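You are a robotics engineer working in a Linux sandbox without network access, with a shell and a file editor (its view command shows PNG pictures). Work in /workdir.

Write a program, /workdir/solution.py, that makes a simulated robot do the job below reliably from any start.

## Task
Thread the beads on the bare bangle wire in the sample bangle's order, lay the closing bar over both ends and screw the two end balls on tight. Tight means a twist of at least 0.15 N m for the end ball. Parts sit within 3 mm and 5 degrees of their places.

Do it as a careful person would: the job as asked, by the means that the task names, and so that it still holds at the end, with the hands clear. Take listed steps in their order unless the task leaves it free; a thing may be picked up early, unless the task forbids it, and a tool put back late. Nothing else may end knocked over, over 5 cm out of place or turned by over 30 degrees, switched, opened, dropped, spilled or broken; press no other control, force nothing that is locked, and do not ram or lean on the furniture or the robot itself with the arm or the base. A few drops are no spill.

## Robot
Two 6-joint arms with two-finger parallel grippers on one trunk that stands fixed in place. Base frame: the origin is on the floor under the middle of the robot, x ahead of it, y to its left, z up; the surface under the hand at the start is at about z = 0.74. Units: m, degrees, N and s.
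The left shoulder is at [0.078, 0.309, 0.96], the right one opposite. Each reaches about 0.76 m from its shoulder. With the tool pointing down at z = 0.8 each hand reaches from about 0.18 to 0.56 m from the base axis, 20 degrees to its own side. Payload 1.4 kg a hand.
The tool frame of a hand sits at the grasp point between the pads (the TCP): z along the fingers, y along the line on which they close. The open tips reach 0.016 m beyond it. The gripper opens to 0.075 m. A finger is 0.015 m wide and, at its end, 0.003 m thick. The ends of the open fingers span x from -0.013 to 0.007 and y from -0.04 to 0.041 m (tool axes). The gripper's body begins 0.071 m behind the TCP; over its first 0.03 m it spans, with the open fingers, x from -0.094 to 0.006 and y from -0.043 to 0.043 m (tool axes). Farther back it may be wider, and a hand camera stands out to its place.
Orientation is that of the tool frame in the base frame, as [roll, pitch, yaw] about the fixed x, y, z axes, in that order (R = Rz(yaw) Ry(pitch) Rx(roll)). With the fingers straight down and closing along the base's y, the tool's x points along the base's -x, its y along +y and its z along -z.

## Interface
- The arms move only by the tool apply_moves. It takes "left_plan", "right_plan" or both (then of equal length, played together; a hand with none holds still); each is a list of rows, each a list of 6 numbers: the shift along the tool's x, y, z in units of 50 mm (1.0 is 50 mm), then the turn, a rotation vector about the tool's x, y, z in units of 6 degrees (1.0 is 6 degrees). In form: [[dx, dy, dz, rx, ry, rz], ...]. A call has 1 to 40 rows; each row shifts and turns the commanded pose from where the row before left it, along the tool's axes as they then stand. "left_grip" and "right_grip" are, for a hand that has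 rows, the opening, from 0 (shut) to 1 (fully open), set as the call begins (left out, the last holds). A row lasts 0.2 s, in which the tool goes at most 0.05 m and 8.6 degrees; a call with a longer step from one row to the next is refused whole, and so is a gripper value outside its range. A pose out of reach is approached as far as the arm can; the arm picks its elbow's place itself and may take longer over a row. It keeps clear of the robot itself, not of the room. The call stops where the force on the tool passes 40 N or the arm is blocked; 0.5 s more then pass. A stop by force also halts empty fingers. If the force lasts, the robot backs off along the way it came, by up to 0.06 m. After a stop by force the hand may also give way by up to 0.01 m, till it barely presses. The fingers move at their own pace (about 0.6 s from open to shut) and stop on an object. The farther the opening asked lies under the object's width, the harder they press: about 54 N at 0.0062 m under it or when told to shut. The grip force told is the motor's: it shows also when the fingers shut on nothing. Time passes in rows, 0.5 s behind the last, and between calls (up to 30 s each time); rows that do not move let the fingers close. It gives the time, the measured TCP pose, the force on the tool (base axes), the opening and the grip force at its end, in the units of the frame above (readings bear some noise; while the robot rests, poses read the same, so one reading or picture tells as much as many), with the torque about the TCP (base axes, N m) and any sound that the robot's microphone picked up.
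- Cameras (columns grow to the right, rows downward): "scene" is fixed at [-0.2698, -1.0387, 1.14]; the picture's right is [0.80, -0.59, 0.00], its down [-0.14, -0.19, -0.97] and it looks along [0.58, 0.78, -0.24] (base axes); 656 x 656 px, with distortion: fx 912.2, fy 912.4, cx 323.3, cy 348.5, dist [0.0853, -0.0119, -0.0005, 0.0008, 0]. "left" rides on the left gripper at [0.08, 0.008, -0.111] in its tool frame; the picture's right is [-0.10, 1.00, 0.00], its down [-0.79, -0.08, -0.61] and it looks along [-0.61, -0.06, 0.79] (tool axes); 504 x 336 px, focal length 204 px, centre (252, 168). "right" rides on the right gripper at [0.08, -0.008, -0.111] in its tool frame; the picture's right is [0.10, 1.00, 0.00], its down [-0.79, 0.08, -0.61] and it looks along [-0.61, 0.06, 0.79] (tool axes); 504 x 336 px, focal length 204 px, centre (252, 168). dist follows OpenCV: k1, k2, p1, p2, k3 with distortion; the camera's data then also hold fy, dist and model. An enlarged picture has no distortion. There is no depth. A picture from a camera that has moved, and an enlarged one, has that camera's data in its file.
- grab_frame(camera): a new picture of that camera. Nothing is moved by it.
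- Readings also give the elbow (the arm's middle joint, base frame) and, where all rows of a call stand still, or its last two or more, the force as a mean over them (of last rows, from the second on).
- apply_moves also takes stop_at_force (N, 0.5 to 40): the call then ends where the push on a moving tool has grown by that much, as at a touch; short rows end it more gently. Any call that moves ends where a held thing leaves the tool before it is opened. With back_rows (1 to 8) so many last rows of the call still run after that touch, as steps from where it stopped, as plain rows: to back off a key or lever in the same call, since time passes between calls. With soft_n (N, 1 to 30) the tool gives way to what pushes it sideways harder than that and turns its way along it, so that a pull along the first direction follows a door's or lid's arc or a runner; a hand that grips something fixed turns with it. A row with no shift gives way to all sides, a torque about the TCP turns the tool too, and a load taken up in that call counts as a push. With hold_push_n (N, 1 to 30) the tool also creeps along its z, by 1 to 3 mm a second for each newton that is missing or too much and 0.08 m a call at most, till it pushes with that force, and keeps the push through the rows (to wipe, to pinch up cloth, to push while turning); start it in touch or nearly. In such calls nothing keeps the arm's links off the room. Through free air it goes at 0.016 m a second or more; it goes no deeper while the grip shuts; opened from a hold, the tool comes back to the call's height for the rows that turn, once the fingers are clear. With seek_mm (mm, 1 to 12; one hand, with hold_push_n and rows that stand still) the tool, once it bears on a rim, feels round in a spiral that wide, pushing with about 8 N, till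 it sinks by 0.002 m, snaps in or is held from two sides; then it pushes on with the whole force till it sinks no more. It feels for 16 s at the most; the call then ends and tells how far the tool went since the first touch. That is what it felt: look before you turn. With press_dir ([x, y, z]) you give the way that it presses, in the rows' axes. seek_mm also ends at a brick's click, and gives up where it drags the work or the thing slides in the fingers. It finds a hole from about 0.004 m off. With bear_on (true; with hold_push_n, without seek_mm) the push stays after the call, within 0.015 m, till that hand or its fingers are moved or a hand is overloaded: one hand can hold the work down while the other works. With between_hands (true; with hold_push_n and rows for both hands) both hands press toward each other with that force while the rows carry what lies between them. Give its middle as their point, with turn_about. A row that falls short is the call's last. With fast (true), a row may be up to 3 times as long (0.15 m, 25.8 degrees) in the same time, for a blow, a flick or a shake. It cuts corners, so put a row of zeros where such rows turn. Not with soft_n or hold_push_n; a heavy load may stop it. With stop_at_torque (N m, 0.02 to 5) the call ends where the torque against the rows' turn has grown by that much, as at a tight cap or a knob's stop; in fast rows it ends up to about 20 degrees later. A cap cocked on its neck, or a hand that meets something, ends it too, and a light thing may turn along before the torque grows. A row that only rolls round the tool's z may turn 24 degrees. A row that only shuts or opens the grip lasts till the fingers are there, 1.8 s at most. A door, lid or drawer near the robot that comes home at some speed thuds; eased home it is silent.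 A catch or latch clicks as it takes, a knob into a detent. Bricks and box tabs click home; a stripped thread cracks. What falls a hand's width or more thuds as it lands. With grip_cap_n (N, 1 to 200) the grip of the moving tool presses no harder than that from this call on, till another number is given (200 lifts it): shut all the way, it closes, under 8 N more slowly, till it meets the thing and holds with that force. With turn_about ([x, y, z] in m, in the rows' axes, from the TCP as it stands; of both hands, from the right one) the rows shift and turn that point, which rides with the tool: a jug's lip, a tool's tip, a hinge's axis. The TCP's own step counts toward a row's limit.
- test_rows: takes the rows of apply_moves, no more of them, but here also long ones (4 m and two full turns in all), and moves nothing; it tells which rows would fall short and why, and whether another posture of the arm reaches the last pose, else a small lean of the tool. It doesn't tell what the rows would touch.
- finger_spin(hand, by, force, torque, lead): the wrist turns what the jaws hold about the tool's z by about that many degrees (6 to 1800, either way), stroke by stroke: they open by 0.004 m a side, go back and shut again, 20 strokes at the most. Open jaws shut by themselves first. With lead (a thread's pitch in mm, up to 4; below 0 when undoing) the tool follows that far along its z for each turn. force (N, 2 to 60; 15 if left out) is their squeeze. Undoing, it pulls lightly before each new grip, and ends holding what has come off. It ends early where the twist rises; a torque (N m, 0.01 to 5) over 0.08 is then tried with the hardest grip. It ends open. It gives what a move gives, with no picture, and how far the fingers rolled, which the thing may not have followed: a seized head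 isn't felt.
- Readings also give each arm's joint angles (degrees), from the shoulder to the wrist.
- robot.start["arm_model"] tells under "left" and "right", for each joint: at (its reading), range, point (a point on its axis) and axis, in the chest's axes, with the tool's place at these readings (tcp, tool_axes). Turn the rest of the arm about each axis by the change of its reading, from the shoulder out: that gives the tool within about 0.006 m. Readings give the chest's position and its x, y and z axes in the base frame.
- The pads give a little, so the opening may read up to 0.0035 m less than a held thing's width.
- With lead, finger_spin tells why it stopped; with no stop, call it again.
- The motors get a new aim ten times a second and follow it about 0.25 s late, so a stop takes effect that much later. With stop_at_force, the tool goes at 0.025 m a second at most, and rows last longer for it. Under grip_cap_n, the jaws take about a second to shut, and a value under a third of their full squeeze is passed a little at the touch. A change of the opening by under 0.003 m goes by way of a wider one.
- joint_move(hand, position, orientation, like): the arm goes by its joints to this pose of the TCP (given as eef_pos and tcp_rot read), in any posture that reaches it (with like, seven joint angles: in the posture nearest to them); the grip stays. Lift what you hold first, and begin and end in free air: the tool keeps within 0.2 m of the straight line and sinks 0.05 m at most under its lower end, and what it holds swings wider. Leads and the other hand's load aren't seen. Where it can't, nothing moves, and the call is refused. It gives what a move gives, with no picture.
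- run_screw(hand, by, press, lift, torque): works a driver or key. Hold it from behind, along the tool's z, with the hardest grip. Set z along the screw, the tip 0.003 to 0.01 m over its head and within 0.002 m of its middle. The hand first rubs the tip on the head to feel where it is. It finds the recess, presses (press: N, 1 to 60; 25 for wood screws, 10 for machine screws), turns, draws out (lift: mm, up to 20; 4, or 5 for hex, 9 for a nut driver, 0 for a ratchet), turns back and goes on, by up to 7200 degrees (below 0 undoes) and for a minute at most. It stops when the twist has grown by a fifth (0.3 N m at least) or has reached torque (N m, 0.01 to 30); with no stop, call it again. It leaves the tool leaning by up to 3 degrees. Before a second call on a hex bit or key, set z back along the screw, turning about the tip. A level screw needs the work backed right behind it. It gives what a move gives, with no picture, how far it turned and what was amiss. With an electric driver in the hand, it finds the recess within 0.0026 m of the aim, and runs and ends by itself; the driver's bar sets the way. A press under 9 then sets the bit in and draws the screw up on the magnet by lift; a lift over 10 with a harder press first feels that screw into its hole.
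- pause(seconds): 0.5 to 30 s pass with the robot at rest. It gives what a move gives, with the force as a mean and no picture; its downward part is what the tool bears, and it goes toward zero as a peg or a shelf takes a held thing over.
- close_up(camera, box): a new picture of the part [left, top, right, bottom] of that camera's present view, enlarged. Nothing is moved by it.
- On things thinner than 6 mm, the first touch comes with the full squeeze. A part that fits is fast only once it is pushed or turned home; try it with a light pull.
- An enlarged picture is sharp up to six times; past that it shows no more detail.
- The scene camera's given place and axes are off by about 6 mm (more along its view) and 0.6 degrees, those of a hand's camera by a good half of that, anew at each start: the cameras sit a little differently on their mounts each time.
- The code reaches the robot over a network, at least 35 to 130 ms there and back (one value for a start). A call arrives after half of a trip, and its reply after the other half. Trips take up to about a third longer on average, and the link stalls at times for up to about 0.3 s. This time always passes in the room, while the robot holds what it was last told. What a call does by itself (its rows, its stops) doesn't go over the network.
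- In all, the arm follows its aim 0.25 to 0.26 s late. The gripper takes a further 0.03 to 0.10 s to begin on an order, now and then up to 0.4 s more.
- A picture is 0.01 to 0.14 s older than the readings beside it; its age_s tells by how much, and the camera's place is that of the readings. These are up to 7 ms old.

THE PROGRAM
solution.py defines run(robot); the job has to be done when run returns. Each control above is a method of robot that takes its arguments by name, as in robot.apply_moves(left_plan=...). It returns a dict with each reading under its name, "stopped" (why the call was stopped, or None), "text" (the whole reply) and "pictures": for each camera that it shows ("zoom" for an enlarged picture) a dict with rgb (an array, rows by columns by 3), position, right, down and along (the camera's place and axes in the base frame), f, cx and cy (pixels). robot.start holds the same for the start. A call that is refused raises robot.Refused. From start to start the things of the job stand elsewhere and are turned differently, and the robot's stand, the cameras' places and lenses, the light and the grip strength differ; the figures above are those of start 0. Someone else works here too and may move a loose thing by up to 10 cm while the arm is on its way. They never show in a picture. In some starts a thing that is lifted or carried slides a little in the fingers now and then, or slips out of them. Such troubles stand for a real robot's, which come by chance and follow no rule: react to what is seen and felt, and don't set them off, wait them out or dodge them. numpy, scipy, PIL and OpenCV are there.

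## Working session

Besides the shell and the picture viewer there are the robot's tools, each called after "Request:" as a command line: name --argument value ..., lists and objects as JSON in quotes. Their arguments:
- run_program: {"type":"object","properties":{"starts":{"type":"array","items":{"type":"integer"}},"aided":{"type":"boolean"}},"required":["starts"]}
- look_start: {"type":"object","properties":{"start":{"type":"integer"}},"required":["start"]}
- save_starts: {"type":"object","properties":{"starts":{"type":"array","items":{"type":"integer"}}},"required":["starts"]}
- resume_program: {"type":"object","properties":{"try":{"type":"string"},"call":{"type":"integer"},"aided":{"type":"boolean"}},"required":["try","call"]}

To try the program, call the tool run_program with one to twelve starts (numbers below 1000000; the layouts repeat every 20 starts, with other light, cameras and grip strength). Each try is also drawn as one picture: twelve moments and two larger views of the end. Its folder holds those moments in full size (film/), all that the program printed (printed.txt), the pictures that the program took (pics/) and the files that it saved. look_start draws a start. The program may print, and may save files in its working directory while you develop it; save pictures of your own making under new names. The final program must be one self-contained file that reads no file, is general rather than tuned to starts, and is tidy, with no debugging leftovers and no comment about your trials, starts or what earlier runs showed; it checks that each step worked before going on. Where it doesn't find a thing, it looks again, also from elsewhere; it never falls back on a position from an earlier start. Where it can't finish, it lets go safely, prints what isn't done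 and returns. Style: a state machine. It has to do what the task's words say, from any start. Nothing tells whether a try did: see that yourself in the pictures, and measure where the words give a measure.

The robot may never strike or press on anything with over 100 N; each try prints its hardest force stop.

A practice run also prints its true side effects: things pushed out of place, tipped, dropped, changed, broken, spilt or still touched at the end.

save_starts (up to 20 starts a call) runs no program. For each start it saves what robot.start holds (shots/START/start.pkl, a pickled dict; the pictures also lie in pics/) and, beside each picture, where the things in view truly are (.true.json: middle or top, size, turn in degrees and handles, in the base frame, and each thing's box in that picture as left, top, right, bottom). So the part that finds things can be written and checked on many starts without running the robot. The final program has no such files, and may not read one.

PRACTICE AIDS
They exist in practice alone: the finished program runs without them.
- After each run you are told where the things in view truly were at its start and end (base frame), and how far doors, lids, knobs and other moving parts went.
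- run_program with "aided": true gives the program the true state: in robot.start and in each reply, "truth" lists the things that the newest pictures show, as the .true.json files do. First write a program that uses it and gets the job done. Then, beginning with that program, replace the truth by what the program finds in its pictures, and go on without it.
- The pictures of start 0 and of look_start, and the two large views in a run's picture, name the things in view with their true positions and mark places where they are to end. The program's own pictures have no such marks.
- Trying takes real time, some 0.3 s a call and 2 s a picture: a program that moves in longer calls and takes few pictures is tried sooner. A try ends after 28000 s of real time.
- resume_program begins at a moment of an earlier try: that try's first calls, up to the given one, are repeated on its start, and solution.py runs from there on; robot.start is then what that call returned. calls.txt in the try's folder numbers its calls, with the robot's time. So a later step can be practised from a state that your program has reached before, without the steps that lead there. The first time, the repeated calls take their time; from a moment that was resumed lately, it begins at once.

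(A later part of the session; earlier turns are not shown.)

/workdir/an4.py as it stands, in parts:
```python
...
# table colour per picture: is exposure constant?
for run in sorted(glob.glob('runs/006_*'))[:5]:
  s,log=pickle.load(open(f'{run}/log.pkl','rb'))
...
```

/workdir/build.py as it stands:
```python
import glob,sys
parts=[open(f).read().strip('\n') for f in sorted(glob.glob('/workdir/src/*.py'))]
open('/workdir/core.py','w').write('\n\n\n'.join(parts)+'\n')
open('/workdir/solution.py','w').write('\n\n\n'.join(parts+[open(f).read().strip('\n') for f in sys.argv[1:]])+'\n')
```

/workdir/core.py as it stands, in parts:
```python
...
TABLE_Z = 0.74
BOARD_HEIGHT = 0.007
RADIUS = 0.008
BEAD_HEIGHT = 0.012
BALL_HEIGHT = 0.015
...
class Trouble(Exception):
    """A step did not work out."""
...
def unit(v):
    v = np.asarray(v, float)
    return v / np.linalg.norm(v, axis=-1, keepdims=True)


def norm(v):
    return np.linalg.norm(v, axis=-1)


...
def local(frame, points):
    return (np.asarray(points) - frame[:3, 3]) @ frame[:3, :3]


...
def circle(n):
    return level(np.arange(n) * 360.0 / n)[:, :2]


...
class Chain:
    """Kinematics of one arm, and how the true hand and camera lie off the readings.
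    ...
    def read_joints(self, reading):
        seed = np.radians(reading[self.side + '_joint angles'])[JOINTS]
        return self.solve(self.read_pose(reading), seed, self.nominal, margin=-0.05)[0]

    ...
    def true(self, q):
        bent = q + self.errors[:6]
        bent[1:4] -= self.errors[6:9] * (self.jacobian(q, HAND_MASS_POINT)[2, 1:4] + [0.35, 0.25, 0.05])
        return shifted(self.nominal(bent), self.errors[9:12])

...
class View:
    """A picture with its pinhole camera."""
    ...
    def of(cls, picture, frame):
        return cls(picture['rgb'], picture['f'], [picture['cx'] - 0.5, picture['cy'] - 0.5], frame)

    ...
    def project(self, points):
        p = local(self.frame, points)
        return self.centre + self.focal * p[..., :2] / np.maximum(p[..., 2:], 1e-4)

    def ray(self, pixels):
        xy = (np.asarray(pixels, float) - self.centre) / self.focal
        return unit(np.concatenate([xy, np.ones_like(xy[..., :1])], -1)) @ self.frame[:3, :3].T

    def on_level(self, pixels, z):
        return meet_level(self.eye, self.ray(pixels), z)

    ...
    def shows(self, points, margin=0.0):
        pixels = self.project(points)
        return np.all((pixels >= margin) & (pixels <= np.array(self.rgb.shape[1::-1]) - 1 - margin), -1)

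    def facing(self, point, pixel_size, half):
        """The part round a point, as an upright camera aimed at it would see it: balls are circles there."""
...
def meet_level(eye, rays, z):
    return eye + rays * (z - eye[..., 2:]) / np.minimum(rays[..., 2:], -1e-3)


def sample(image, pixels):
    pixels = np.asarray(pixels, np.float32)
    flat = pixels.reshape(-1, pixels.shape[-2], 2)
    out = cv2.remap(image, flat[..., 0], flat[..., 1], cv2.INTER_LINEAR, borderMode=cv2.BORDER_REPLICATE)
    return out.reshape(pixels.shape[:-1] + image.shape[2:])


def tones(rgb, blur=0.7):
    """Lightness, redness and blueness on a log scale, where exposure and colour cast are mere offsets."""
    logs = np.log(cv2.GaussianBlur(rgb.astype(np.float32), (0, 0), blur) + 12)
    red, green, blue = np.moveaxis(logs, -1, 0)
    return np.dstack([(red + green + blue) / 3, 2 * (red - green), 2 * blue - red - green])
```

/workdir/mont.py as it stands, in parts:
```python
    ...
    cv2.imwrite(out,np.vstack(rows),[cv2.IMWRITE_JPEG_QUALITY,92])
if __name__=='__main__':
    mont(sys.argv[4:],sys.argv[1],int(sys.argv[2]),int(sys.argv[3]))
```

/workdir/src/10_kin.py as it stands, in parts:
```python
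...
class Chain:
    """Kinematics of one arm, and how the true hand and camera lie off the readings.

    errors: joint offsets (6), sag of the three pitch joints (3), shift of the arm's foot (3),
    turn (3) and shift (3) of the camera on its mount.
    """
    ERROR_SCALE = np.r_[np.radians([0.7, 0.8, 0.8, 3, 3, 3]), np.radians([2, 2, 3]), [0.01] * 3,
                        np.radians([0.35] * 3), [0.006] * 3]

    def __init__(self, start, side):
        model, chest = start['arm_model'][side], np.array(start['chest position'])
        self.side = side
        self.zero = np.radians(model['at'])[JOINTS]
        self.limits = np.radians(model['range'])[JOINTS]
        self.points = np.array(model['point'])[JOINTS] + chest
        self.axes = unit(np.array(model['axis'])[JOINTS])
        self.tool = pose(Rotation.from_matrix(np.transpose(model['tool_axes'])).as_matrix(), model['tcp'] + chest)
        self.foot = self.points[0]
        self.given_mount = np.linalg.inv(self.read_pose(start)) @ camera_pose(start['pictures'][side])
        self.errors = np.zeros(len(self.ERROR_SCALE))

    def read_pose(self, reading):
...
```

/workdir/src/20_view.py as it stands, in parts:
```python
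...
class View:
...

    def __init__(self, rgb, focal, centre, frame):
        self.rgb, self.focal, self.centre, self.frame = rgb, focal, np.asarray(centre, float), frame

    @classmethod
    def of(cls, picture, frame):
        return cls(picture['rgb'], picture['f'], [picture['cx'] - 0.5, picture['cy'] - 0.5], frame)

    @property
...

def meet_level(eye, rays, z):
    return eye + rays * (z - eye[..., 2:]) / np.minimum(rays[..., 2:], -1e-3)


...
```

```bash
cd /workdir && cat > src/30_round.py <<'EOF'
# ---------------------------------------------------------------- beads and balls in pictures

@dataclass
class Sighting:
    """A round thing in one picture."""
    view: View
    ray: np.ndarray
    distance: float
    roundness: float
    tone: np.ndarray
    contrast: float = 0.0

    def at(self, z=TABLE_Z + RADIUS):
        return meet_level(self.view.eye, self.view.frame[:3, :3] @ self.ray, z)


def round_spots(view, floor=0.12):
    """Places on the table where a bead-sized disc stands out from all that is round it."""
    middle = view.on_level(np.array(view.rgb.shape[1::-1]) / 2, TABLE_Z)
    size = RADIUS * view.focal / norm(middle - view.eye)
    step = max(2, int(size / 6))
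    pixels = view.pixels(step)
    points = view.on_level(pixels, TABLE_Z + RADIUS)
    rays = unit(points - view.eye)
    across = unit(np.cross(rays, view.frame[:3, 1]))
    a, b = (view.project(points + RADIUS * e) - pixels for e in (across, np.cross(rays, across)))
    image = tones(view.rgb, max(0.8, size / 12))
    steps = [norm(sample(image, pixels + 0.7 * (a * c + b * s)) - sample(image, pixels + 1.25 * (a * c + b * s)))
             for c, s in circle(20)]
    score = np.sort(steps, 0)[2:9].mean(0)
    score[(points[..., 0] < 0.13) | (points[..., 0] > 0.92) | (np.abs(points[..., 1]) > 0.75)] = 0
    peaks = (score > floor) & (score == cv2.dilate(score, np.ones((7, 7), np.uint8)))
    return sorted(zip(score[peaks], points[peaks]), key=lambda spot: -spot[0])


def fit_round(view, point):
    """Fit the outline of the bead-sized ball that lies about at a point."""
    radius = 32.0
    patch = view.facing(point, RADIUS / radius, 60)
    image = tones(patch.rgb, max(1.0, 0.5 * patch.focal / view.focal))
    spokes = circle(72)
    centre = patch.centre.copy()
    design = np.c_[spokes, np.ones(len(spokes))]
    for reach in (9, 4):
        radii = radius + np.arange(-reach, reach + 0.1, 0.5)
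        along = centre + spokes[:, None] * radii[:, None]
        best = norm(sample(image, along + spokes[:, None]) - sample(image, along - spokes[:, None])).argmax(1)
        edge, found = centre + spokes * radii[best, None], (best > 0) & (best < len(radii) - 1)
        for scale in (4, 2, 1.5, 1, 1, 1):
            miss = norm(edge - centre) - radius
            weight = found / (1 + (miss / scale) ** 2) + 1e-6
            step = np.linalg.lstsq(design * weight[:, None], miss * weight, rcond=None)[0]
            centre, radius = centre + step[:2], radius + step[2]
    inside = norm(patch.pixels() - np.clip(centre, 30, 90)) < 26
    return Sighting(view, patch.ray(centre) @ view.frame[:3, :3], RADIUS * patch.focal / max(radius, 1.0),
                    float(np.mean(found & (np.abs(miss) < 2))), np.median(image[inside], 0))
EOF
python3 build.py; cat > an5.py <<'EOF'
import pickle,sys,time,glob
from core import *
np.set_printoptions(precision=2,suppress=True,linewidth=200,floatmode='fixed',sign=' ')
rows=[]
for run in sorted(glob.glob('runs/00[56]_*')):
  s,log=pickle.load(open(f'{run}/log.pkl','rb'))
  tr={tuple(t['centre']):t['name'].split()[0] for l in log for t in l[5] if t['name'].endswith('bead') or 'ball' in t['name']}
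  P=np.array(list(tr)); N=list(tr.values())
  for side in ('left','right'):
    ch=Chain(s,side); V=[];T=[]
    for l in log:
        if l[0]!=side or l[1][0]!='view': continue
        q=ch.read_joints(l[3]); v=View.of(l[4],ch.true(q)@ch.mount); v.q=q; V.append(v)
        X=v.on_level(v.pixels(),0.74)
        m=(X[...,0]>0.25)&(X[...,0]<0.8)&(abs(X[...,1])<0.45)
        F=tones(v.rgb)[m]
        if len(F)>100: T.append(np.median(F[F[:,0]>np.percentile(F[:,0],50)],0))
    table=np.median(T,0); S=[]
    for v in V:
        for sc,X in round_spots(v):
            if v.shows(X,20): g=fit_round(v,X); g.contrast=sc; g.tone-=table; S.append(g)
    G=[g for g in S if g.contrast>0.85 and g.roundness>0.65]
    def upd(x):
        ch.errors=x*ch.ERROR_SCALE
        for v in V: v.frame=ch.true(v.q)@ch.mount
    x=np.zeros(18)
    for th in (8,2,1):
        M=[(g,norm(unit(local(g.view.frame,P))-g.ray)+np.array([n=='white' for n in N])) for g in G]; M=[(g,d.argmin()) for g,d in M if d.min()<np.radians(th)]
        def f(x):
            upd(x); return np.r_[np.concatenate([unit(local(g.view.frame,P[j]))-g.ray for g,j in M])/0.0015,x]
        r=least_squares(f,x,loss='soft_l1',max_nfev=15); x=r.x; upd(x)
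    print(run,side,len(M),np.median(abs(r.fun)).round(2),np.degrees(ch.errors[:9]),ch.errors[9:12]*1e3,np.degrees(ch.errors[12:15]),ch.errors[15:]*1e3)
    for g in S:
        d=norm(g.at()-P); n=N[d.argmin()] if d.min()<0.012 and norm(g.at(P[d.argmin(),2])-P[d.argmin()])<0.005 else 'none'
        rows.append((n,run,g.contrast,g.roundness,g.distance/norm(g.at()-g.view.eye),g.tone,g.view.facing(g.at(),0.0004,32).rgb,g.at()))
pickle.dump(rows,open('tmp/rows.pkl','wb'))
for n in sorted(set(r[0] for r in rows)):
    A=np.array([np.r_[r[2:5],r[5]] for r in rows if r[0]==n]); print(f'{n:7s}',len(A),*[np.percentile(A[:,i],[2,50,98]) for i in range(6)])
EOF
time python3 an5.py
```

```text
runs/005_start16 left 78 0.61 [ 0.40 -1.09  0.67  0.50  0.72  0.05  3.00 -4.05  4.34] [ 5.42  0.84 -7.05] [-0.00  0.45  0.33] [-2.94  5.17  3.71]
runs/005_start16 right 65 0.53 [-0.46 -0.61  0.96 -1.54 -3.48 -1.80  1.10  3.95 -0.82] [-0.26 -6.37 -0.42] [ 0.02 -0.38 -0.32] [ 0.84  4.40  0.86]
runs/005_start3 left 65 0.39 [ 0.24 -0.68  0.82 -3.82  1.06 -0.99  1.50  1.27  1.49] [-12.91  -2.03   0.44] [ 0.18  0.34  0.22] [ 2.51 -2.31  9.01]
runs/005_start3 right 67 0.6 [-0.09 -0.45  0.67  3.36 -1.92 -3.26  2.12 -2.41  4.95] [15.55 -3.90 -4.14] [ 0.53 -0.01 -0.03] [-1.10  2.73 -0.19]
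runs/006_start1 left 36 0.47 [ 0.47  0.00 -0.83  0.07  1.60 -2.24  0.90 -0.12  1.48] [ 1.47 -2.82 -3.84] [-0.08  0.04  0.08] [-1.69 -0.62 -8.56]
runs/006_start1 right 28 0.4 [-0.03 -0.59 -1.10  2.17 -0.53 -1.97  1.51  0.11  3.51] [  8.44   1.42 -10.14] [-0.20 -0.00 -0.03] [ 0.38  1.22 -2.36]
runs/006_start11 left 36 0.43 [ 0.48 -0.61 -0.45  0.96  1.18 -0.22  1.25 -1.64  1.57] [ 7.70 -1.98 -9.09] [-0.14  0.06  0.03] [ 2.59  3.11 -1.94]
runs/006_start11 right 31 0.2 [-0.23  0.32 -0.58 -0.02 -1.43 -0.55  1.07  0.16  2.60] [ 0.25 -0.39 -0.85] [-0.01  0.04  0.02] [ 0.41 -1.22  0.82]
runs/006_start14 left 32 0.33 [-0.68  0.25 -0.46  2.05 -2.69 -0.92  0.10 -0.34  2.15] [11.05  2.53 -5.38] [-0.10  0.04  0.05] [ 0.05 -2.10 -4.59]
runs/006_start14 right 26 0.34 [-0.32 -0.01 -0.32 -1.24  0.01  2.48  0.76 -0.51  0.44] [-3.64 -0.93 -3.80] [ 0.01 -0.01  0.02] [ 0.11 -2.85  2.35]
runs/006_start15 left 25 0.5 [ 0.08 -0.01  0.08  0.58 -0.59 -0.82  0.83 -1.33 -0.31] [11.72  1.97 -6.05] [ 0.25 -0.05 -0.02] [ -0.04   0.39 -10.52]
runs/006_start15 right 30 0.51 [ 0.36 -0.07 -0.57  2.26  2.15  0.29  1.01 -2.73  1.06] [ 15.82   5.12 -11.90] [ 0.41 -0.01 -0.03] [  2.69   2.99 -11.63]
runs/006_start17 left 37 0.44 [-0.81  0.33 -0.35 -0.82 -2.98  0.30 -0.08 -1.11  0.22] [ 0.40  5.25 -6.17] [ 0.31 -0.06 -0.04] [-1.25  1.83  5.88]
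runs/006_start17 right 30 0.39 [ 0.13 -0.11 -1.24  1.86  0.20  0.11  1.06  0.14  2.53] [ 4.82  0.63 -8.04] [-0.13 -0.03 -0.04] [ 1.71 -1.27 -5.94]
runs/006_start4 left 34 0.43 [-0.09  0.37 -0.74 -2.18 -0.64  2.62  0.11 -0.30  0.72] [-0.27  2.73 -6.27] [ 1.24 -0.02 -0.03] [ -2.64  -1.20 -11.58]
runs/006_start4 right 25 0.41 [-0.04  0.10  0.20 -0.11 -0.02 -1.02  0.80 -0.62 -0.35] [ 9.88 -2.03 -3.50] [ 0.03 -0.00 -0.06] [  8.16  -3.04 -10.12]
runs/006_start6 left 33 0.4 [-0.09  0.18 -0.02 -0.88 -0.45 -1.34  0.26 -0.58  0.72] [ 5.40  3.43 -4.60] [ 0.23 -0.05 -0.00] [ -1.77   2.38 -10.38]
runs/006_start6 right 36 0.34 [ 0.25  0.55 -0.43  1.20  0.01 -3.99  0.57 -1.69  1.12] [ 8.67  4.33 -4.89] [ 0.06  0.00 -0.03] [ -0.72   1.16 -13.98]
runs/006_start7 left 32 0.26 [-0.10 -0.07 -0.19 -4.03 -1.22  1.55  1.56 -1.09  0.10] [-11.78   2.58  -2.26] [ 0.15 -0.02 -0.04] [-0.38 -0.49 -5.15]
runs/006_start7 right 35 0.71 [ 0.07 -0.03 -1.51  4.58  0.43 -3.54  1.63 -0.73  3.28] [ 24.14   3.48 -15.38] [ 1.57  0.05 -0.02] [  1.90   3.44 -16.28]
runs/006_start8 left 34 0.72 [-0.90 -0.52 -0.40  2.16 -1.45 -1.25  0.86 -2.87  1.72] [ 16.91   0.74 -16.42] [ 1.31 -0.08 -0.00] [-5.43  3.00 -9.95]
runs/006_start8 right 25 0.37 [-0.30 -0.75 -0.25 -1.76 -1.13 -1.56  2.60 -0.89  1.47] [-5.51  0.86 -7.63] [ 0.13  0.02 -0.00] [-0.36 -2.30 -8.92]
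runs/006_start9 left 37 0.42 [ 0.51 -0.56 -1.06  1.40  1.42 -2.80  1.40 -0.37  1.20] [  1.89  -4.39 -11.68] [-0.25 -0.02  0.04] [-2.50  0.33  6.97]
runs/006_start9 right 32 0.41 [-0.16  0.57 -0.90 -1.01 -0.94 -0.74 -0.01  0.16  3.19] [ 0.65 -0.69 -4.48] [ 1.33 -0.06 -0.04] [ -0.88   1.69 -12.21]
blue    58 [ 1.21  1.71  1.89] [ 0.67  0.85  1.00] [ 0.98  1.01  1.16] [-1.17 -0.90 -0.73] [-1.22 -1.12 -0.89] [ 1.85  2.04  2.12]
end     162 [ 0.66  1.24  1.48] [ 0.47  0.74  1.00] [ 0.99  1.05  1.14] [-0.93 -0.63 -0.49] [ 0.17  0.28  0.34] [-1.47 -1.32 -0.92]
none    7369 [ 0.12  0.19  1.17] [ 0.17  0.36  0.77] [ 0.87  1.03  1.21] [-1.45 -0.56 -0.04] [-1.51  0.06  2.40] [-2.76 -0.05  1.24]
orange  68 [ 1.40  2.14  2.60] [ 0.47  0.74  0.94] [ 0.96  1.02  1.15] [-1.05 -0.84 -0.55] [ 1.20  1.31  1.35] [-2.08 -1.86 -1.46]
pink    145 [ 0.60  0.99  1.14] [ 0.62  0.89  1.00] [ 0.92  1.03  1.17] [-0.62 -0.41 -0.18] [ 0.96  1.12  1.16] [ 0.11  0.24  0.32]
purple  152 [ 0.71  1.36  1.55] [ 0.64  0.94  1.00] [ 0.98  1.07  1.26] [-1.10 -0.84 -0.59] [ 0.45  0.64  0.75] [ 1.01  1.44  1.60]
red     90 [ 1.70  2.30  2.54] [ 0.69  0.86  1.00] [ 0.98  1.03  1.11] [-1.28 -1.06 -0.93] [ 2.06  2.31  2.44] [-0.74 -0.69 -0.61]
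teal    151 [ 1.17  1.69  2.12] [ 0.69  0.92  1.00] [ 1.03  1.11  1.27] [-1.12 -0.91 -0.58] [-2.32 -1.84 -1.34] [ 0.82  1.09  1.38]
white   307 [ 0.14  0.22  0.58] [ 0.45  0.69  0.98] [ 0.93  1.03  1.23] [-0.45 -0.12  0.09] [-0.08 -0.06 -0.00] [ 0.05  0.19  0.23]
yellow  145 [ 0.62  1.76  2.40] [ 0.47  0.81  1.00] [ 0.96  1.09  1.28] [-0.88 -0.61 -0.35] [ 0.21  0.27  0.31] [-2.39 -2.13 -1.43]
real	1m20.587s
user	1m18.916s
sys	0m1.652s
```

```bash
cd /workdir && cat > an6.py <<'EOF'
import pickle,numpy as np,cv2
rows=pickle.load(open('tmp/rows.pkl','rb'))
proto={n:np.median([r[5] for r in rows if r[0]==n],0) for n in set(r[0] for r in rows) if n!='none'}
def cls(t):
    d={n:np.linalg.norm((t-p)*[0.3,1,1])/(0.12+0.17*np.linalg.norm(p[1:])) for n,p in proto.items()}; n=min(d,key=d.get); return n if d[n]<1 else 'none'
def strip(rs,n=60):
    ims=[]
    for r in rs[:n]:
        im=np.ascontiguousarray(r[6][:,:,::-1]); cv2.putText(im,f'{r[2]:.1f} {r[3]:.2f}',(0,8),0,0.3,(0,0,255),1); ims.append(im)
    ims+=[np.zeros((65,65,3),np.uint8)]*(-len(ims)%30)
    return np.vstack([np.hstack(ims[i:i+30]) for i in range(0,len(ims),30)]+[np.zeros((6,65*30,3),np.uint8)])
W=sorted([r for r in rows if r[0]=='white'],key=lambda r:r[3])
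FP=sorted([r for r in rows if r[0]=='none' and cls(r[5])!='none' and r[3]>0.5],key=lambda r:-r[3])
FW=[r for r in FP if cls(r[5])=='white']; FC=[r for r in FP if cls(r[5])!='white' and r[2]>0.55]
print(len(FW),len(FC))
cv2.imwrite('tmp/a.jpg',np.vstack([strip(W),strip(FW,150),strip(FC,120),strip([r for r in rows if r[0]=='end'][::3]),strip([r for r in rows if r[0]=='yellow'][::5])]))
EOF
python3 an6.py
```

```text
66 190
```

View /workdir/tmp/a.jpg

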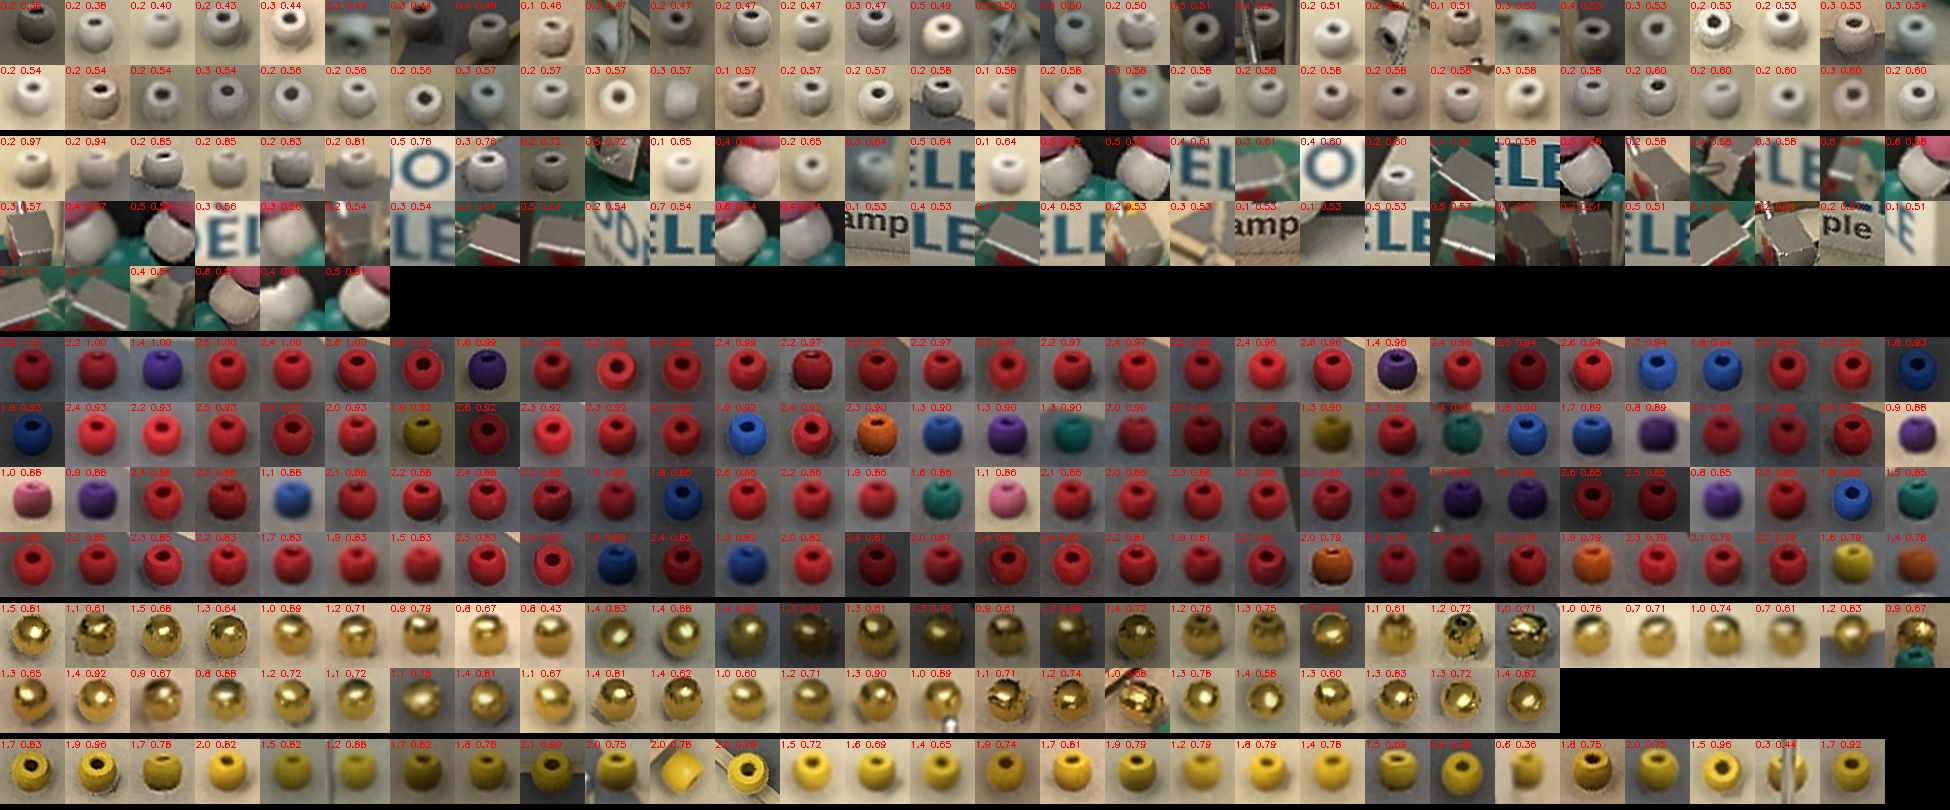

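```bash
cd /workdir && python3 - <<'EOF'
t=open('src/30_round.py').read()
t=t.replace('''@dataclass
class Sighting:''','''# Redness and blueness of each kind of round part against the table's.
PALETTE = {'white': (-0.06, 0.19), 'teal': (-1.84, 1.09), 'pink': (1.12, 0.24), 'yellow': (0.27, -2.13),
           'purple': (0.64, 1.44), 'red': (2.31, -0.69), 'orange': (1.31, -1.86), 'blue': (-1.12, 2.04),
           'ball': (0.28, -1.32)}


@dataclass(eq=False)
class Sighting:''')
t=t.replace('''    tone: np.ndarray
    contrast: float = 0.0
''','''    kind: str
    free: float
''')
t=t.replace('''def round_spots(''','''def colour_of(tone):
    """The palette's name for a tone that is given against the table's, or None."""
    misses = {name: norm(tone[1:] - np.array(hue)) / (0.13 + 0.3 * norm(hue)) for name, hue in PALETTE.items()}
    name = min(misses, key=misses.get)
    return name if misses[name] < 1 else None


def kind_of(inside):
    """The kind of round part with these tones. A gold ball gleams, a yellow bead does not."""
    tone = np.median(inside, 0)
    name = colour_of(tone)
    if name in ('yellow', 'ball'):
        gleam = inside[inside[:, 0] >= np.percentile(inside[:, 0], 98.5)].mean(0) - tone
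        return 'ball' if gleam[0] + 0.5 * (tone[2] + 1.7) > 0.42 else 'yellow'
    return None if name == 'white' and tone[0] < -0.8 else name


def is_ground(tone):
    """Whether tones, given against the table's, are those of the table or of a beading board."""
    return (np.abs(tone[..., 1]) < 0.25) & (np.abs(tone[..., 2]) < 0.62) & (tone[..., 0] > -1.25)


def round_spots(''')
t=t.replace('''    inside = norm(patch.pixels() - np.clip(centre, 30, 90)) < 26
    return Sighting(view, patch.ray(centre) @ view.frame[:3, :3], RADIUS * patch.focal / max(radius, 1.0),
                    float(np.mean(found & (np.abs(miss) < 2))), np.median(image[inside], 0))
''','''    inside = image[norm(patch.pixels() - np.clip(centre, 30, 90)) < 26] - view.table_tone
    ring = sample(image, centre + 46 * spokes) - view.table_tone
    return Sighting(view, patch.ray(centre) @ view.frame[:3, :3], RADIUS * patch.focal / max(radius, 1.0),
                    np.mean(found & (np.abs(miss) < 2)), kind_of(inside), np.mean(is_ground(ring)))


def sight_round_parts(view):
    """The beads and balls that a picture shows on the table."""
    out = []
    for contrast, point in round_spots(view):
        size = RADIUS * view.focal / local(view.frame, point)[2]
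        if size < 4.2 or not view.shows(point, 1.2 * size) or any(norm(s.at() - point) < 0.01 for s in out):
            continue
        seen = fit_round(view, point)
        if (seen.kind and seen.roundness > 0.42 and seen.free > 0.6 and (seen.kind == 'white' or contrast > 0.5)
                and 0.8 < seen.distance / norm(point - view.eye) < 1.35):
            out.append(seen)
    return out
''')
open('src/30_round.py','w').write(t)
t=open('src/20_view.py').read()
t=t.replace('''    def __init__(self, rgb, focal, centre, frame):
        self.rgb, self.focal, self.centre, self.frame = rgb, focal, np.asarray(centre, float), frame

    @classmethod
    def of(cls, picture, frame):
        return cls(picture['rgb'], picture['f'], [picture['cx'] - 0.5, picture['cy'] - 0.5], frame)
''','''    def __init__(self, rgb, focal, centre, frame):
        self.rgb, self.focal, self.centre, self.frame = rgb, focal, np.asarray(centre, float), frame
''')
t=t.replace('''def meet_level(''','''class HandView(View):
    """A picture of a hand's camera, which keeps the joint angles it was taken at."""

    def __init__(self, picture, chain, joints):
        super().__init__(picture['rgb'], picture['f'], [picture['cx'] - 0.5, picture['cy'] - 0.5], None)
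        self.chain, self.joints = chain, joints
        self.put(chain.true(joints))

    def put(self, tool):
        self.tool, self.frame = tool, tool @ self.chain.mount

    @property
    def table_tone(self):
        return self.chain.table_tone


def meet_level(''')
open('src/20_view.py','w').write(t)
t=open('src/10_kin.py').read()
t=t.replace('''        self.errors = np.zeros(len(self.ERROR_SCALE))
''','''        self.errors = self.USUAL_ERRORS.copy()
        self.table_tone = np.zeros(3)
''')
t=t.replace('''    ERROR_SCALE = np.r_[np.radians([0.7, 0.8, 0.8, 3, 3, 3]), np.radians([2, 2, 3]), [0.01] * 3,
                        np.radians([0.35] * 3), [0.006] * 3]
''','''    USUAL_ERRORS = np.r_[np.zeros(6), np.radians([0.7, 0.5, 2.0]), np.zeros(9)]
    ERROR_SCALE = np.r_[np.radians([0.5, 0.6, 0.6, 3, 3, 3]), np.radians([0.7, 1, 2]), 0.01, 0.004, 0.008,
                        np.radians([0.3] * 3), 0.004, 0.004, 0.008]
''')
open('src/10_kin.py','w').write(t)
EOF
cat > src/40_calib.py <<'EOF'
# ---------------------------------------------------------------- calibration

def fingertips(opening):
    """The points of the two fingers that stand out farthest in the hand's picture (tool axes)."""
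    return np.array([[0.0065, side * (opening / 2 + 0.0017), 0.015] for side in (-1, 1)])


def measure_table_tone(views):
    found = []
    for view in views:
        points = view.on_level(view.pixels(4), TABLE_Z)
        image = tones(view.rgb)[::4, ::4][(np.abs(points[..., 0] - 0.52) < 0.28) & (np.abs(points[..., 1]) < 0.45)]
        if len(image) > 100:
            found.append(np.median(image[image[:, 0] >= np.median(image[:, 0])], 0))
    return np.median(found, 0)


def sight_fingertip(views, tip):
    """The ray to a fingertip in the camera's axes. It is what stays dark in all pictures."""
    mount = views[0].chain.given_mount
    in_tool = [View(v.rgb, v.focal, v.centre, mount) for v in views]
    patches = [v.facing(tip, 0.0001, 130) for v in in_tool if v.shows(tip, 15)]
    grey = np.percentile([p.rgb.max(2) for p in patches], 75, axis=0)
    dark = grey < (np.percentile(grey, 1) + np.percentile(grey, 70)) / 2
    _, labels, stats, _ = cv2.connectedComponentsWithStats(dark.astype(np.uint8))
    rows, columns = np.nonzero(labels == 1 + stats[1:, cv2.CC_STAT_AREA].argmax())
    return patches[0].ray([columns[rows < rows.min() + 12].mean(), rows.min()]) @ mount[:3, :3]


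def group_sightings(sightings, gate):
    """Sightings of one and the same thing, the nearest first."""
    groups = []
    for seen in sorted(sightings, key=lambda s: s.distance):
        def miss(group):
            point = local(seen.view.frame, group[0].at())
            return norm(np.cross(point, seen.ray))
        same = min((g for g in groups if g[0].kind == seen.kind), key=miss, default=None)
        if same and miss(same) < gate:
            same.append(seen)
        else:
            groups.append([seen])
    return groups


def rest_height(group):
    """Height of a round part's middle, by whether the table or a grey board shows round it."""
    view, point = group[0].view, group[0].at()
    ring = np.c_[point[:2] + 0.012 * circle(36), np.full(36, TABLE_Z + 0.004)]
    ring = ring[norm(np.cross(ring - point, unit(point - view.eye))) > 1.25 * RADIUS]
    on_board = np.mean(sample(tones(view.rgb), view.project(ring))[:, 2] - view.table_tone[2] > 0.2) > 0.2
    return TABLE_Z + on_board * BOARD_HEIGHT + (BALL_HEIGHT if group[0].kind == 'ball' else BEAD_HEIGHT) / 2


def calibrate(views, sightings, opening):
    """Fit both arms' errors so that all pictures agree on where the beads and the fingertips are."""
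    chains = list(dict.fromkeys(v.chain for v in views))
    tips = fingertips(opening)
    tip_rays = [np.array([sight_fingertip([v for v in views if v.chain is c], t) for t in tips]) for c in chains]
    stations = {}
    for view in views:
        stations.setdefault((view.chain, view.joints.tobytes()), []).append(view)
    size = len(chains) * len(Chain.ERROR_SCALE)

    def apply(x):
        for chain, part in zip(chains, np.split(x[:size], len(chains))):
            chain.errors = Chain.USUAL_ERRORS + part * Chain.ERROR_SCALE
        for same in stations.values():
            tool = same[0].chain.true(same[0].joints)
            for each in same:
                each.put(tool)
        tip_miss = [unit(local(c.mount, tips)) - rays for c, rays in zip(chains, tip_rays)]
        return np.r_[x[:size], np.ravel(tip_miss) / 0.0007]

    def softened(miss):
        length = norm(miss)[:, None] + 1e-9
        return (miss / length * np.sqrt(4 * np.log1p(length ** 2 / 4))).ravel()

    clear = [s for s in sightings if s.kind != 'white' and s.roundness > 0.6 and s.free > 0.9]
    x = np.zeros(size)
    for gate in (0.09, 0.04, 0.02):
        apply(x)
        points = np.array([s.at() for s in clear])
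        pairs = np.array([(i, j) for i, j in itertools.combinations(range(len(clear)), 2)
                          if clear[i].kind == clear[j].kind and norm(points[i] - points[j]) < gate])
        if len(pairs) < 20:
            raise Trouble('too few beads are in sight to check the cameras by')

        def pair_misses(y):
            prior = apply(y)
            at = np.array([s.at() for s in clear])
            return np.r_[prior, softened((at[pairs[:, 0]] - at[pairs[:, 1]]) / (gate / 8))]
        x = least_squares(pair_misses, x, max_nfev=8).x

    apply(x)
    groups = [g for g in group_sightings([s for s in sightings if s.roundness > 0.55 and s.free > 0.9], 0.009)
              if len(g) > 1]
    marks = np.array([g[0].at(rest_height(g)) for g in groups])
    seen = [s for g in groups for s in g]
    index = np.repeat(np.arange(len(groups)), [len(g) for g in groups])
    rays = np.array([s.ray for s in seen])

    def ray_misses(y):
        prior, moves = apply(y), y[size:].reshape(-1, 3) / 1000
        frames = np.array([s.view.frame for s in seen])
        expected = np.einsum('ni,nij->nj', (marks + moves)[index] - frames[:, :3, 3], frames[:, :3, :3])
        return np.r_[prior, softened((unit(expected) - rays) / 0.0015), softened(moves[:, 2:] / 0.0005)]
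    apply(least_squares(ray_misses, np.r_[x, np.zeros(marks.size)], max_nfev=12).x)
EOF
python3 build.py; cat > an7.py <<'EOF'
import pickle,sys,time,glob
from core import *
np.set_printoptions(precision=1,suppress=True,linewidth=200,floatmode='fixed',sign=' ')
def load(run):
  s,log=pickle.load(open(f'{run}/log.pkl','rb'))
  tr={tuple(t['centre']):t for l in log for t in l[5]}
  ch={a:Chain(s,a) for a in ('left','right')}
  V=[HandView(l[4],ch[l[0]],ch[l[0]].read_joints(l[3])) for l in log if l[1][0]=='view']
  for c in ch.values(): c.table_tone=measure_table_tone([v for v in V if v.chain is c])
  return s,log,tr,ch,V
if __name__=='__main__':
 for run in sorted(glob.glob('runs/006_*')):
  s,log,tr,ch,V=load(run); t=time.time()
  S=[g for v in V for g in sight_round_parts(v)]; t1=time.time()
  calibrate(V,S,0.075); t2=time.time()
  pickle.dump((tr,ch,V,S),open('tmp/cal_'+run.split('start')[1]+'.pkl','wb'))
  G=group_sightings(S,0.008)
  tr={k:t['name'].replace('end ','').split()[0] for k,t in tr.items() if t['name'].endswith('bead') or 'ball' in t['name']}
  P=np.array(list(tr));N=list(tr.values()); E=[];ex=[];hit=set()
  for g in G:
    X=g[0].at(rest_height(g)); d=norm(P-X); j=d.argmin()
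    if d[j]<0.02 and N[j]==g[0].kind and j not in hit: E.append(X-P[j]); hit.add(j)
    elif g[0].kind not in('red','blue','orange'): ex.append((g[0].kind,len(g),X[:2].round(2).tolist()))
  E=np.array(E)*1e3
  print(run,f'{t1-t:.1f} {t2-t1:.1f}','mean',E.mean(0),'std',E.std(0),'missed',[(N[j],P[j].tolist()) for j in range(len(P)) if j not in hit],'extra',ex)
  for a,c in ch.items():
    L={l[1][1]:l for l in log if l[0]==a and l[1][0]=='finger3'}; o=[]
    for g,l in L.items():
        w=l[3][a+'_width']; v=HandView(l[4],c,c.zero)
        for tp in fingertips(w):
            r=c.mount[:3,:3]@sight_fingertip([v],tp); o.append((c.mount[:3,3]+r*norm(tp-c.mount[:3,3])-tp)[:2]*1e3)
    print('   ',np.degrees(c.errors[:9]),c.errors[9:12]*1e3,np.degrees(c.errors[12:15]),c.errors[15:]*1e3,np.ravel(o))
EOF
time python3 an7.py
```

```text
runs/006_start1 4.2 7.5 mean [-1.2  1.3  0.1] std [ 1.1  3.0  0.2] missed [] extra [('ball', 1, [0.52, 0.41]), ('ball', 1, [0.5, 0.34]), ('yellow', 4, [0.39, 0.17]), ('white', 1, [0.51, -0.01]), ('white', 2, [0.76, -0.2]), ('white', 1, [0.52, -0.1]), ('teal', 1, [0.86, -0.19]), ('white', 1, [0.78, -0.18]), ('teal', 1, [0.92, -0.13]), ('white', 1, [0.37, 0.62]), ('teal', 1, [0.86, -0.31])]
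    [ 0.3  0.2  0.1 -1.1  1.3 -2.1  0.6  0.6  1.7] [-4.4  0.9  5.2] [-0.2  0.1  0.2] [ 0.3 -1.2 -7.8] [-2.9 11.0  0.0 -0.0  0.1 -0.1  0.1 -0.0]
    [ 0.1 -0.2 -0.4  1.5 -0.5 -2.1  0.7  0.8  1.8] [ 4.4 -0.9 -2.2] [-0.3 -0.0  0.1] [-0.2  4.0 -1.0] [ 0.1  0.0  0.1 -0.0  0.2  0.1  1.3  0.7]
runs/006_start11 4.4 7.9 mean [-2.3  4.7 -0.1] std [ 1.5  1.6  0.5] missed [] extra [('white', 1, [0.44, -0.24]), ('ball', 1, [0.54, 0.45]), ('yellow', 4, [0.61, -0.03]), ('white', 1, [0.52, 0.11]), ('white', 1, [0.7, -0.14]), ('white', 3, [0.72, -0.15]), ('white', 1, [0.52, 0.14]), ('teal', 1, [0.82, -0.1]), ('white', 1, [0.71, -0.11]), ('white', 1, [0.83, -0.15]), ('teal', 1, [0.86, -0.08]), ('teal', 1, [0.81, -0.27])]
    [ 0.1 -0.2 -0.3  0.5  1.2 -0.1  0.7  0.3  2.6] [ 1.0  1.7 -1.1] [-0.1  0.1  0.1] [ 1.6  1.8  0.8] [ 0.1  0.0  0.1  0.0  0.1  0.0  0.3 -0.1]
    [ 0.1  0.3  0.1 -0.6 -1.2 -0.5  1.0  0.5  1.2] [-1.0 -1.7  1.6] [-0.0  0.3  0.1] [ 1.1  1.1  0.9] [ 0.1 -0.2  0.0  0.1  0.2  0.1  0.1 -0.1]
runs/006_start14 3.9 7.5 mean [-1.8 -2.1  0.1] std [ 1.3  1.3  0.2] missed [] extra [('teal', 1, [0.53, 0.06]), ('teal', 1, [0.54, 0.07]), ('white', 1, [0.52, 0.1]), ('white', 1, [0.74, -0.07]), ('white', 1, [0.76, -0.03]), ('white', 2, [0.75, -0.06]), ('ball', 1, [0.67, 0.41]), ('white', 2, [0.76, -0.04]), ('white', 1, [0.75, -0.08]), ('teal', 1, [0.87, 0.04]), ('white', 1, [0.57, 0.16]), ('white', 1, [0.75, -0.09]), ('white', 1, [0.93, -0.11])]
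    [-0.6  0.3  0.0  1.8 -2.6 -0.6  0.4  1.0  3.7] [ 8.3  3.3  1.5] [-0.0 -0.3  0.2] [ 0.5 -0.6 -0.9] [-3.3  7.3  0.2 -0.0  0.1  0.0  0.3 -0.1]
    [-0.4  0.2 -0.1 -1.5 -0.1  2.9  0.6  0.3  1.3] [-8.3 -3.3  1.6] [-0.0  0.0 -0.3] [-1.7 -4.4  4.2] [  0.0   0.0   0.7 -15.7   0.2   0.1   1.4  -4.8]
runs/006_start15 4.2 7.6 mean [-11.0  -5.5  -0.0] std [ 0.9  1.8  0.2] missed [] extra [('white', 1, [0.52, -0.09]), ('white', 1, [0.68, 0.43]), ('ball', 1, [0.5, 0.31]), ('white', 1, [0.51, -0.14]), ('white', 1, [0.66, 0.54]), ('white', 1, [0.78, -0.12]), ('white', 1, [0.51, -0.16]), ('white', 1, [0.84, -0.19]), ('white', 2, [0.76, -0.18]), ('teal', 1, [0.89, -0.13]), ('ball', 1, [0.62, -0.34])]
    [ 0.3 -0.1  0.2  0.8 -0.8 -0.5  1.2  0.2  1.0] [-1.1  0.1 -1.0] [ 0.1 -0.1  0.2] [ 2.4  0.3 -6.2] [-4.4  8.4  0.0  0.0  0.1 -0.0  0.1 -0.1]
    [ 0.2  0.6 -0.1  2.4  2.3  0.4  1.1  0.8  2.9] [ 1.1 -0.1  3.0] [ 0.1  0.1  0.1] [ 1.2  3.4 -2.0] [ 0.1 -0.0  0.1 -0.0  0.2 -0.0  0.1 -0.1]
runs/006_start17 4.6 7.3 mean [ 0.0 -6.4 -0.1] std [ 1.8  2.0  0.5] missed [] extra [('ball', 1, [0.62, 0.39]), ('white', 1, [0.16, 0.03]), ('white', 1, [0.7, -0.13]), ('white', 1, [0.69, -0.11]), ('ball', 1, [0.62, 0.31]), ('teal', 1, [0.8, -0.06]), ('white', 1, [0.57, -0.11]), ('white', 1, [0.52, -0.01]), ('white', 1, [0.72, 0.48]), ('white', 1, [0.7, -0.2]), ('white', 1, [0.62, -0.23]), ('ball', 1, [0.39, 0.25]), ('white', 1, [0.62, -0.15]), ('white', 1, [0.37, 0.6]), ('white', 1, [0.39, 0.61])]
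    [-0.4  0.2  0.3 -1.3 -3.1  0.0  0.1  0.3  1.5] [ 0.3  4.3  1.0] [ 0.3  0.1 -0.3] [ 0.4 -0.6  9.5] [-0.0 -0.1  0.1  0.2  0.1 -0.0  0.2  0.0]
    [-0.3  0.2 -0.4  0.6  0.2  0.1  0.7  0.7  3.0] [-0.3 -4.3  1.4] [ 0.1  0.1  0.0] [ 1.3 -0.9 -5.6] [ 0.0 -0.0  0.1 -0.0  0.2  0.0  0.1 -0.1]
runs/006_start4 3.7 5.9 mean [-3.2 -1.5  0.1] std [ 0.9  1.7  0.2] missed [] extra [('ball', 1, [0.54, 0.5]), ('white', 1, [0.53, 0.08]), ('white', 1, [0.68, 0.03]), ('white', 2, [0.68, 0.04]), ('white', 1, [0.69, 0.05]), ('teal', 1, [0.54, 0.11]), ('teal', 1, [0.76, -0.03]), ('white', 1, [0.58, 0.22]), ('white', 1, [0.52, 0.16]), ('pink', 2, [0.86, 0.16]), ('yellow', 1, [0.89, 0.06]), ('white', 1, [0.7, 0.05]), ('ball', 1, [0.51, 0.17]), ('white', 1, [0.58, 0.2]), ('yellow', 2, [0.65, -0.14]), ('white', 1, [0.93, -0.01])]
    [ 0.0  0.5  0.1 -1.4 -0.3  3.0  1.1  1.2  2.6] [-4.3  2.7  4.5] [ 0.1 -0.3  0.1] [-2.2 -0.7 -1.9] [  0.0   0.0  -1.9 -14.2  -0.3   7.8   0.6   0.6]
    [-0.1  0.3  0.1  0.5 -0.4 -0.9  1.4  0.5  1.7] [ 4.3 -2.7  0.9] [-0.2  0.1  0.0] [ 1.5 -3.1 -4.6] [ 0.0 -0.1 -1.6 -9.4  0.2 -0.0  0.1 -0.0]
runs/006_start6 4.0 8.1 mean [-4.1 -4.0 -0.1] std [ 0.9  1.4  0.5] missed [] extra [('ball', 1, [0.48, 0.43]), ('teal', 1, [0.59, -0.06]), ('white', 1, [0.15, 0.03]), ('white', 1, [0.15, -0.14]), ('white', 1, [0.15, -0.03]), ('white', 1, [0.57, -0.01]), ('white', 1, [0.6, -0.16]), ('white', 1, [0.73, -0.15]), ('teal', 1, [0.83, -0.17]), ('white', 1, [0.57, -0.11]), ('white', 1, [0.75, -0.14]), ('white', 1, [0.73, -0.18]), ('teal', 1, [0.8, -0.32]), ('white', 1, [0.39, 0.61])]
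    [ 0.0  0.0  0.4 -0.9 -0.9 -1.6  0.9  0.3  3.0] [-0.9  0.1  1.4] [ 0.2  0.1 -0.2] [ 3.6  1.2 -5.0] [ 0.1  0.1  0.0 -0.1  0.2  0.0  0.2 -0.2]
    [ 0.0  0.7  0.2  0.6  0.7 -4.0  0.6  0.9  2.9] [ 0.9 -0.1  5.6] [ 0.1  0.5  0.3] [ 0.3  1.5 -8.8] [ 0.1  0.0  0.0 -0.0  0.3 -0.1  0.2 -0.1]
runs/006_start7 4.2 7.2 mean [-3.6 -6.5 -0.0] std [ 1.6  2.3  0.2] missed [] extra [('ball', 1, [0.41, 0.35]), ('white', 1, [0.51, -0.02]), ('white', 1, [0.56, -0.15]), ('white', 3, [0.68, -0.26]), ('white', 1, [0.53, 0.04]), ('white', 1, [0.51, -0.11]), ('ball', 2, [0.41, 0.22]), ('white', 1, [0.66, -0.23]), ('teal', 1, [0.76, -0.27]), ('white', 1, [0.69, -0.27]), ('teal', 1, [0.76, -0.22])]
    [ 0.2  0.2  0.2 -4.4 -0.9  1.8  1.2  0.3  0.4] [-16.3   2.2   5.6] [ 0.1 -0.3  0.1] [-1.0  0.8 -2.3] [-0.8  8.0  0.2  0.2  0.6  0.1  0.3  0.2]
    [-0.2  0.3 -0.4  5.0  0.7 -3.1  1.8  0.7  4.9] [16.3 -2.2 -1.8] [ 0.3  0.2 -0.2] [-0.4  4.5 -7.1] [ 0.0 -0.2  0.1  0.1  0.2  0.1  0.1 -0.1]
runs/006_start8 4.3 7.3 mean [-2.4 -1.1 -0.1] std [ 1.1  1.7  0.5] missed [] extra [('yellow', 1, [0.43, 0.34]), ('white', 1, [0.51, -0.01]), ('white', 1, [0.66, 0.47]), ('white', 3, [0.74, -0.24]), ('teal', 1, [0.85, -0.15]), ('teal', 1, [0.85, -0.2]), ('white', 1, [0.57, 0.13]), ('white', 1, [0.83, -0.27]), ('teal', 1, [0.89, -0.18]), ('white', 1, [0.73, -0.2]), ('white', 1, [0.75, -0.21])]
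    [-0.6  0.3  0.2  2.0 -1.8 -1.1  0.8  0.6  2.3] [11.4  2.0 -0.7] [ 0.3  0.1  0.1] [-0.1 -1.8 -3.4] [-2.3 10.6  0.1 -0.0 -1.3  6.1  1.7  3.9]
    [-0.4 -0.0 -0.4 -2.1 -1.0 -1.5  1.3 -0.0  1.7] [-11.4  -2.0   0.1] [ 0.1  0.2  0.0] [-0.4 -2.7 -7.6] [  0.0  -0.1  -1.8 -10.1  -0.4   5.6  -1.7 -10.4]
runs/006_start9 3.1 4.7 mean [ 1.8  4.1  0.1] std [ 1.7  1.6  0.2] missed [] extra [('ball', 1, [0.51, 0.4]), ('white', 1, [0.52, -0.01]), ('white', 1, [0.57, 0.06]), ('ball', 2, [0.54, 0.32]), ('teal', 1, [0.53, -0.06]), ('white', 2, [0.7, 0.5]), ('teal', 1, [0.77, -0.06]), ('teal', 1, [0.77, -0.1]), ('white', 1, [0.69, -0.1]), ('white', 1, [0.52, -0.1]), ('white', 1, [0.57, -0.14]), ('white', 1, [0.77, -0.19]), ('white', 1, [0.43, 0.61])]
    [ 0.2 -0.1 -0.4  0.1  1.4 -2.7  0.6  0.1  1.9] [-0.9  0.4 -2.3] [-0.0 -0.0  0.1] [-3.5 -2.1  7.0] [-2.8  9.7  0.0 -0.0  0.1  0.0  0.1 -0.1]
    [ 0.2  0.6 -0.0 -0.8 -0.5 -0.6  0.4  1.5  3.5] [ 0.9 -0.4  4.7] [ 0.4  0.2 -0.0] [-1.2  3.2 -5.8] [  0.1   0.0  -3.7 -12.2   0.2   0.2  -1.2  -4.1]
real	1m55.849s
user	2m21.240s
sys	0m1.771s
```

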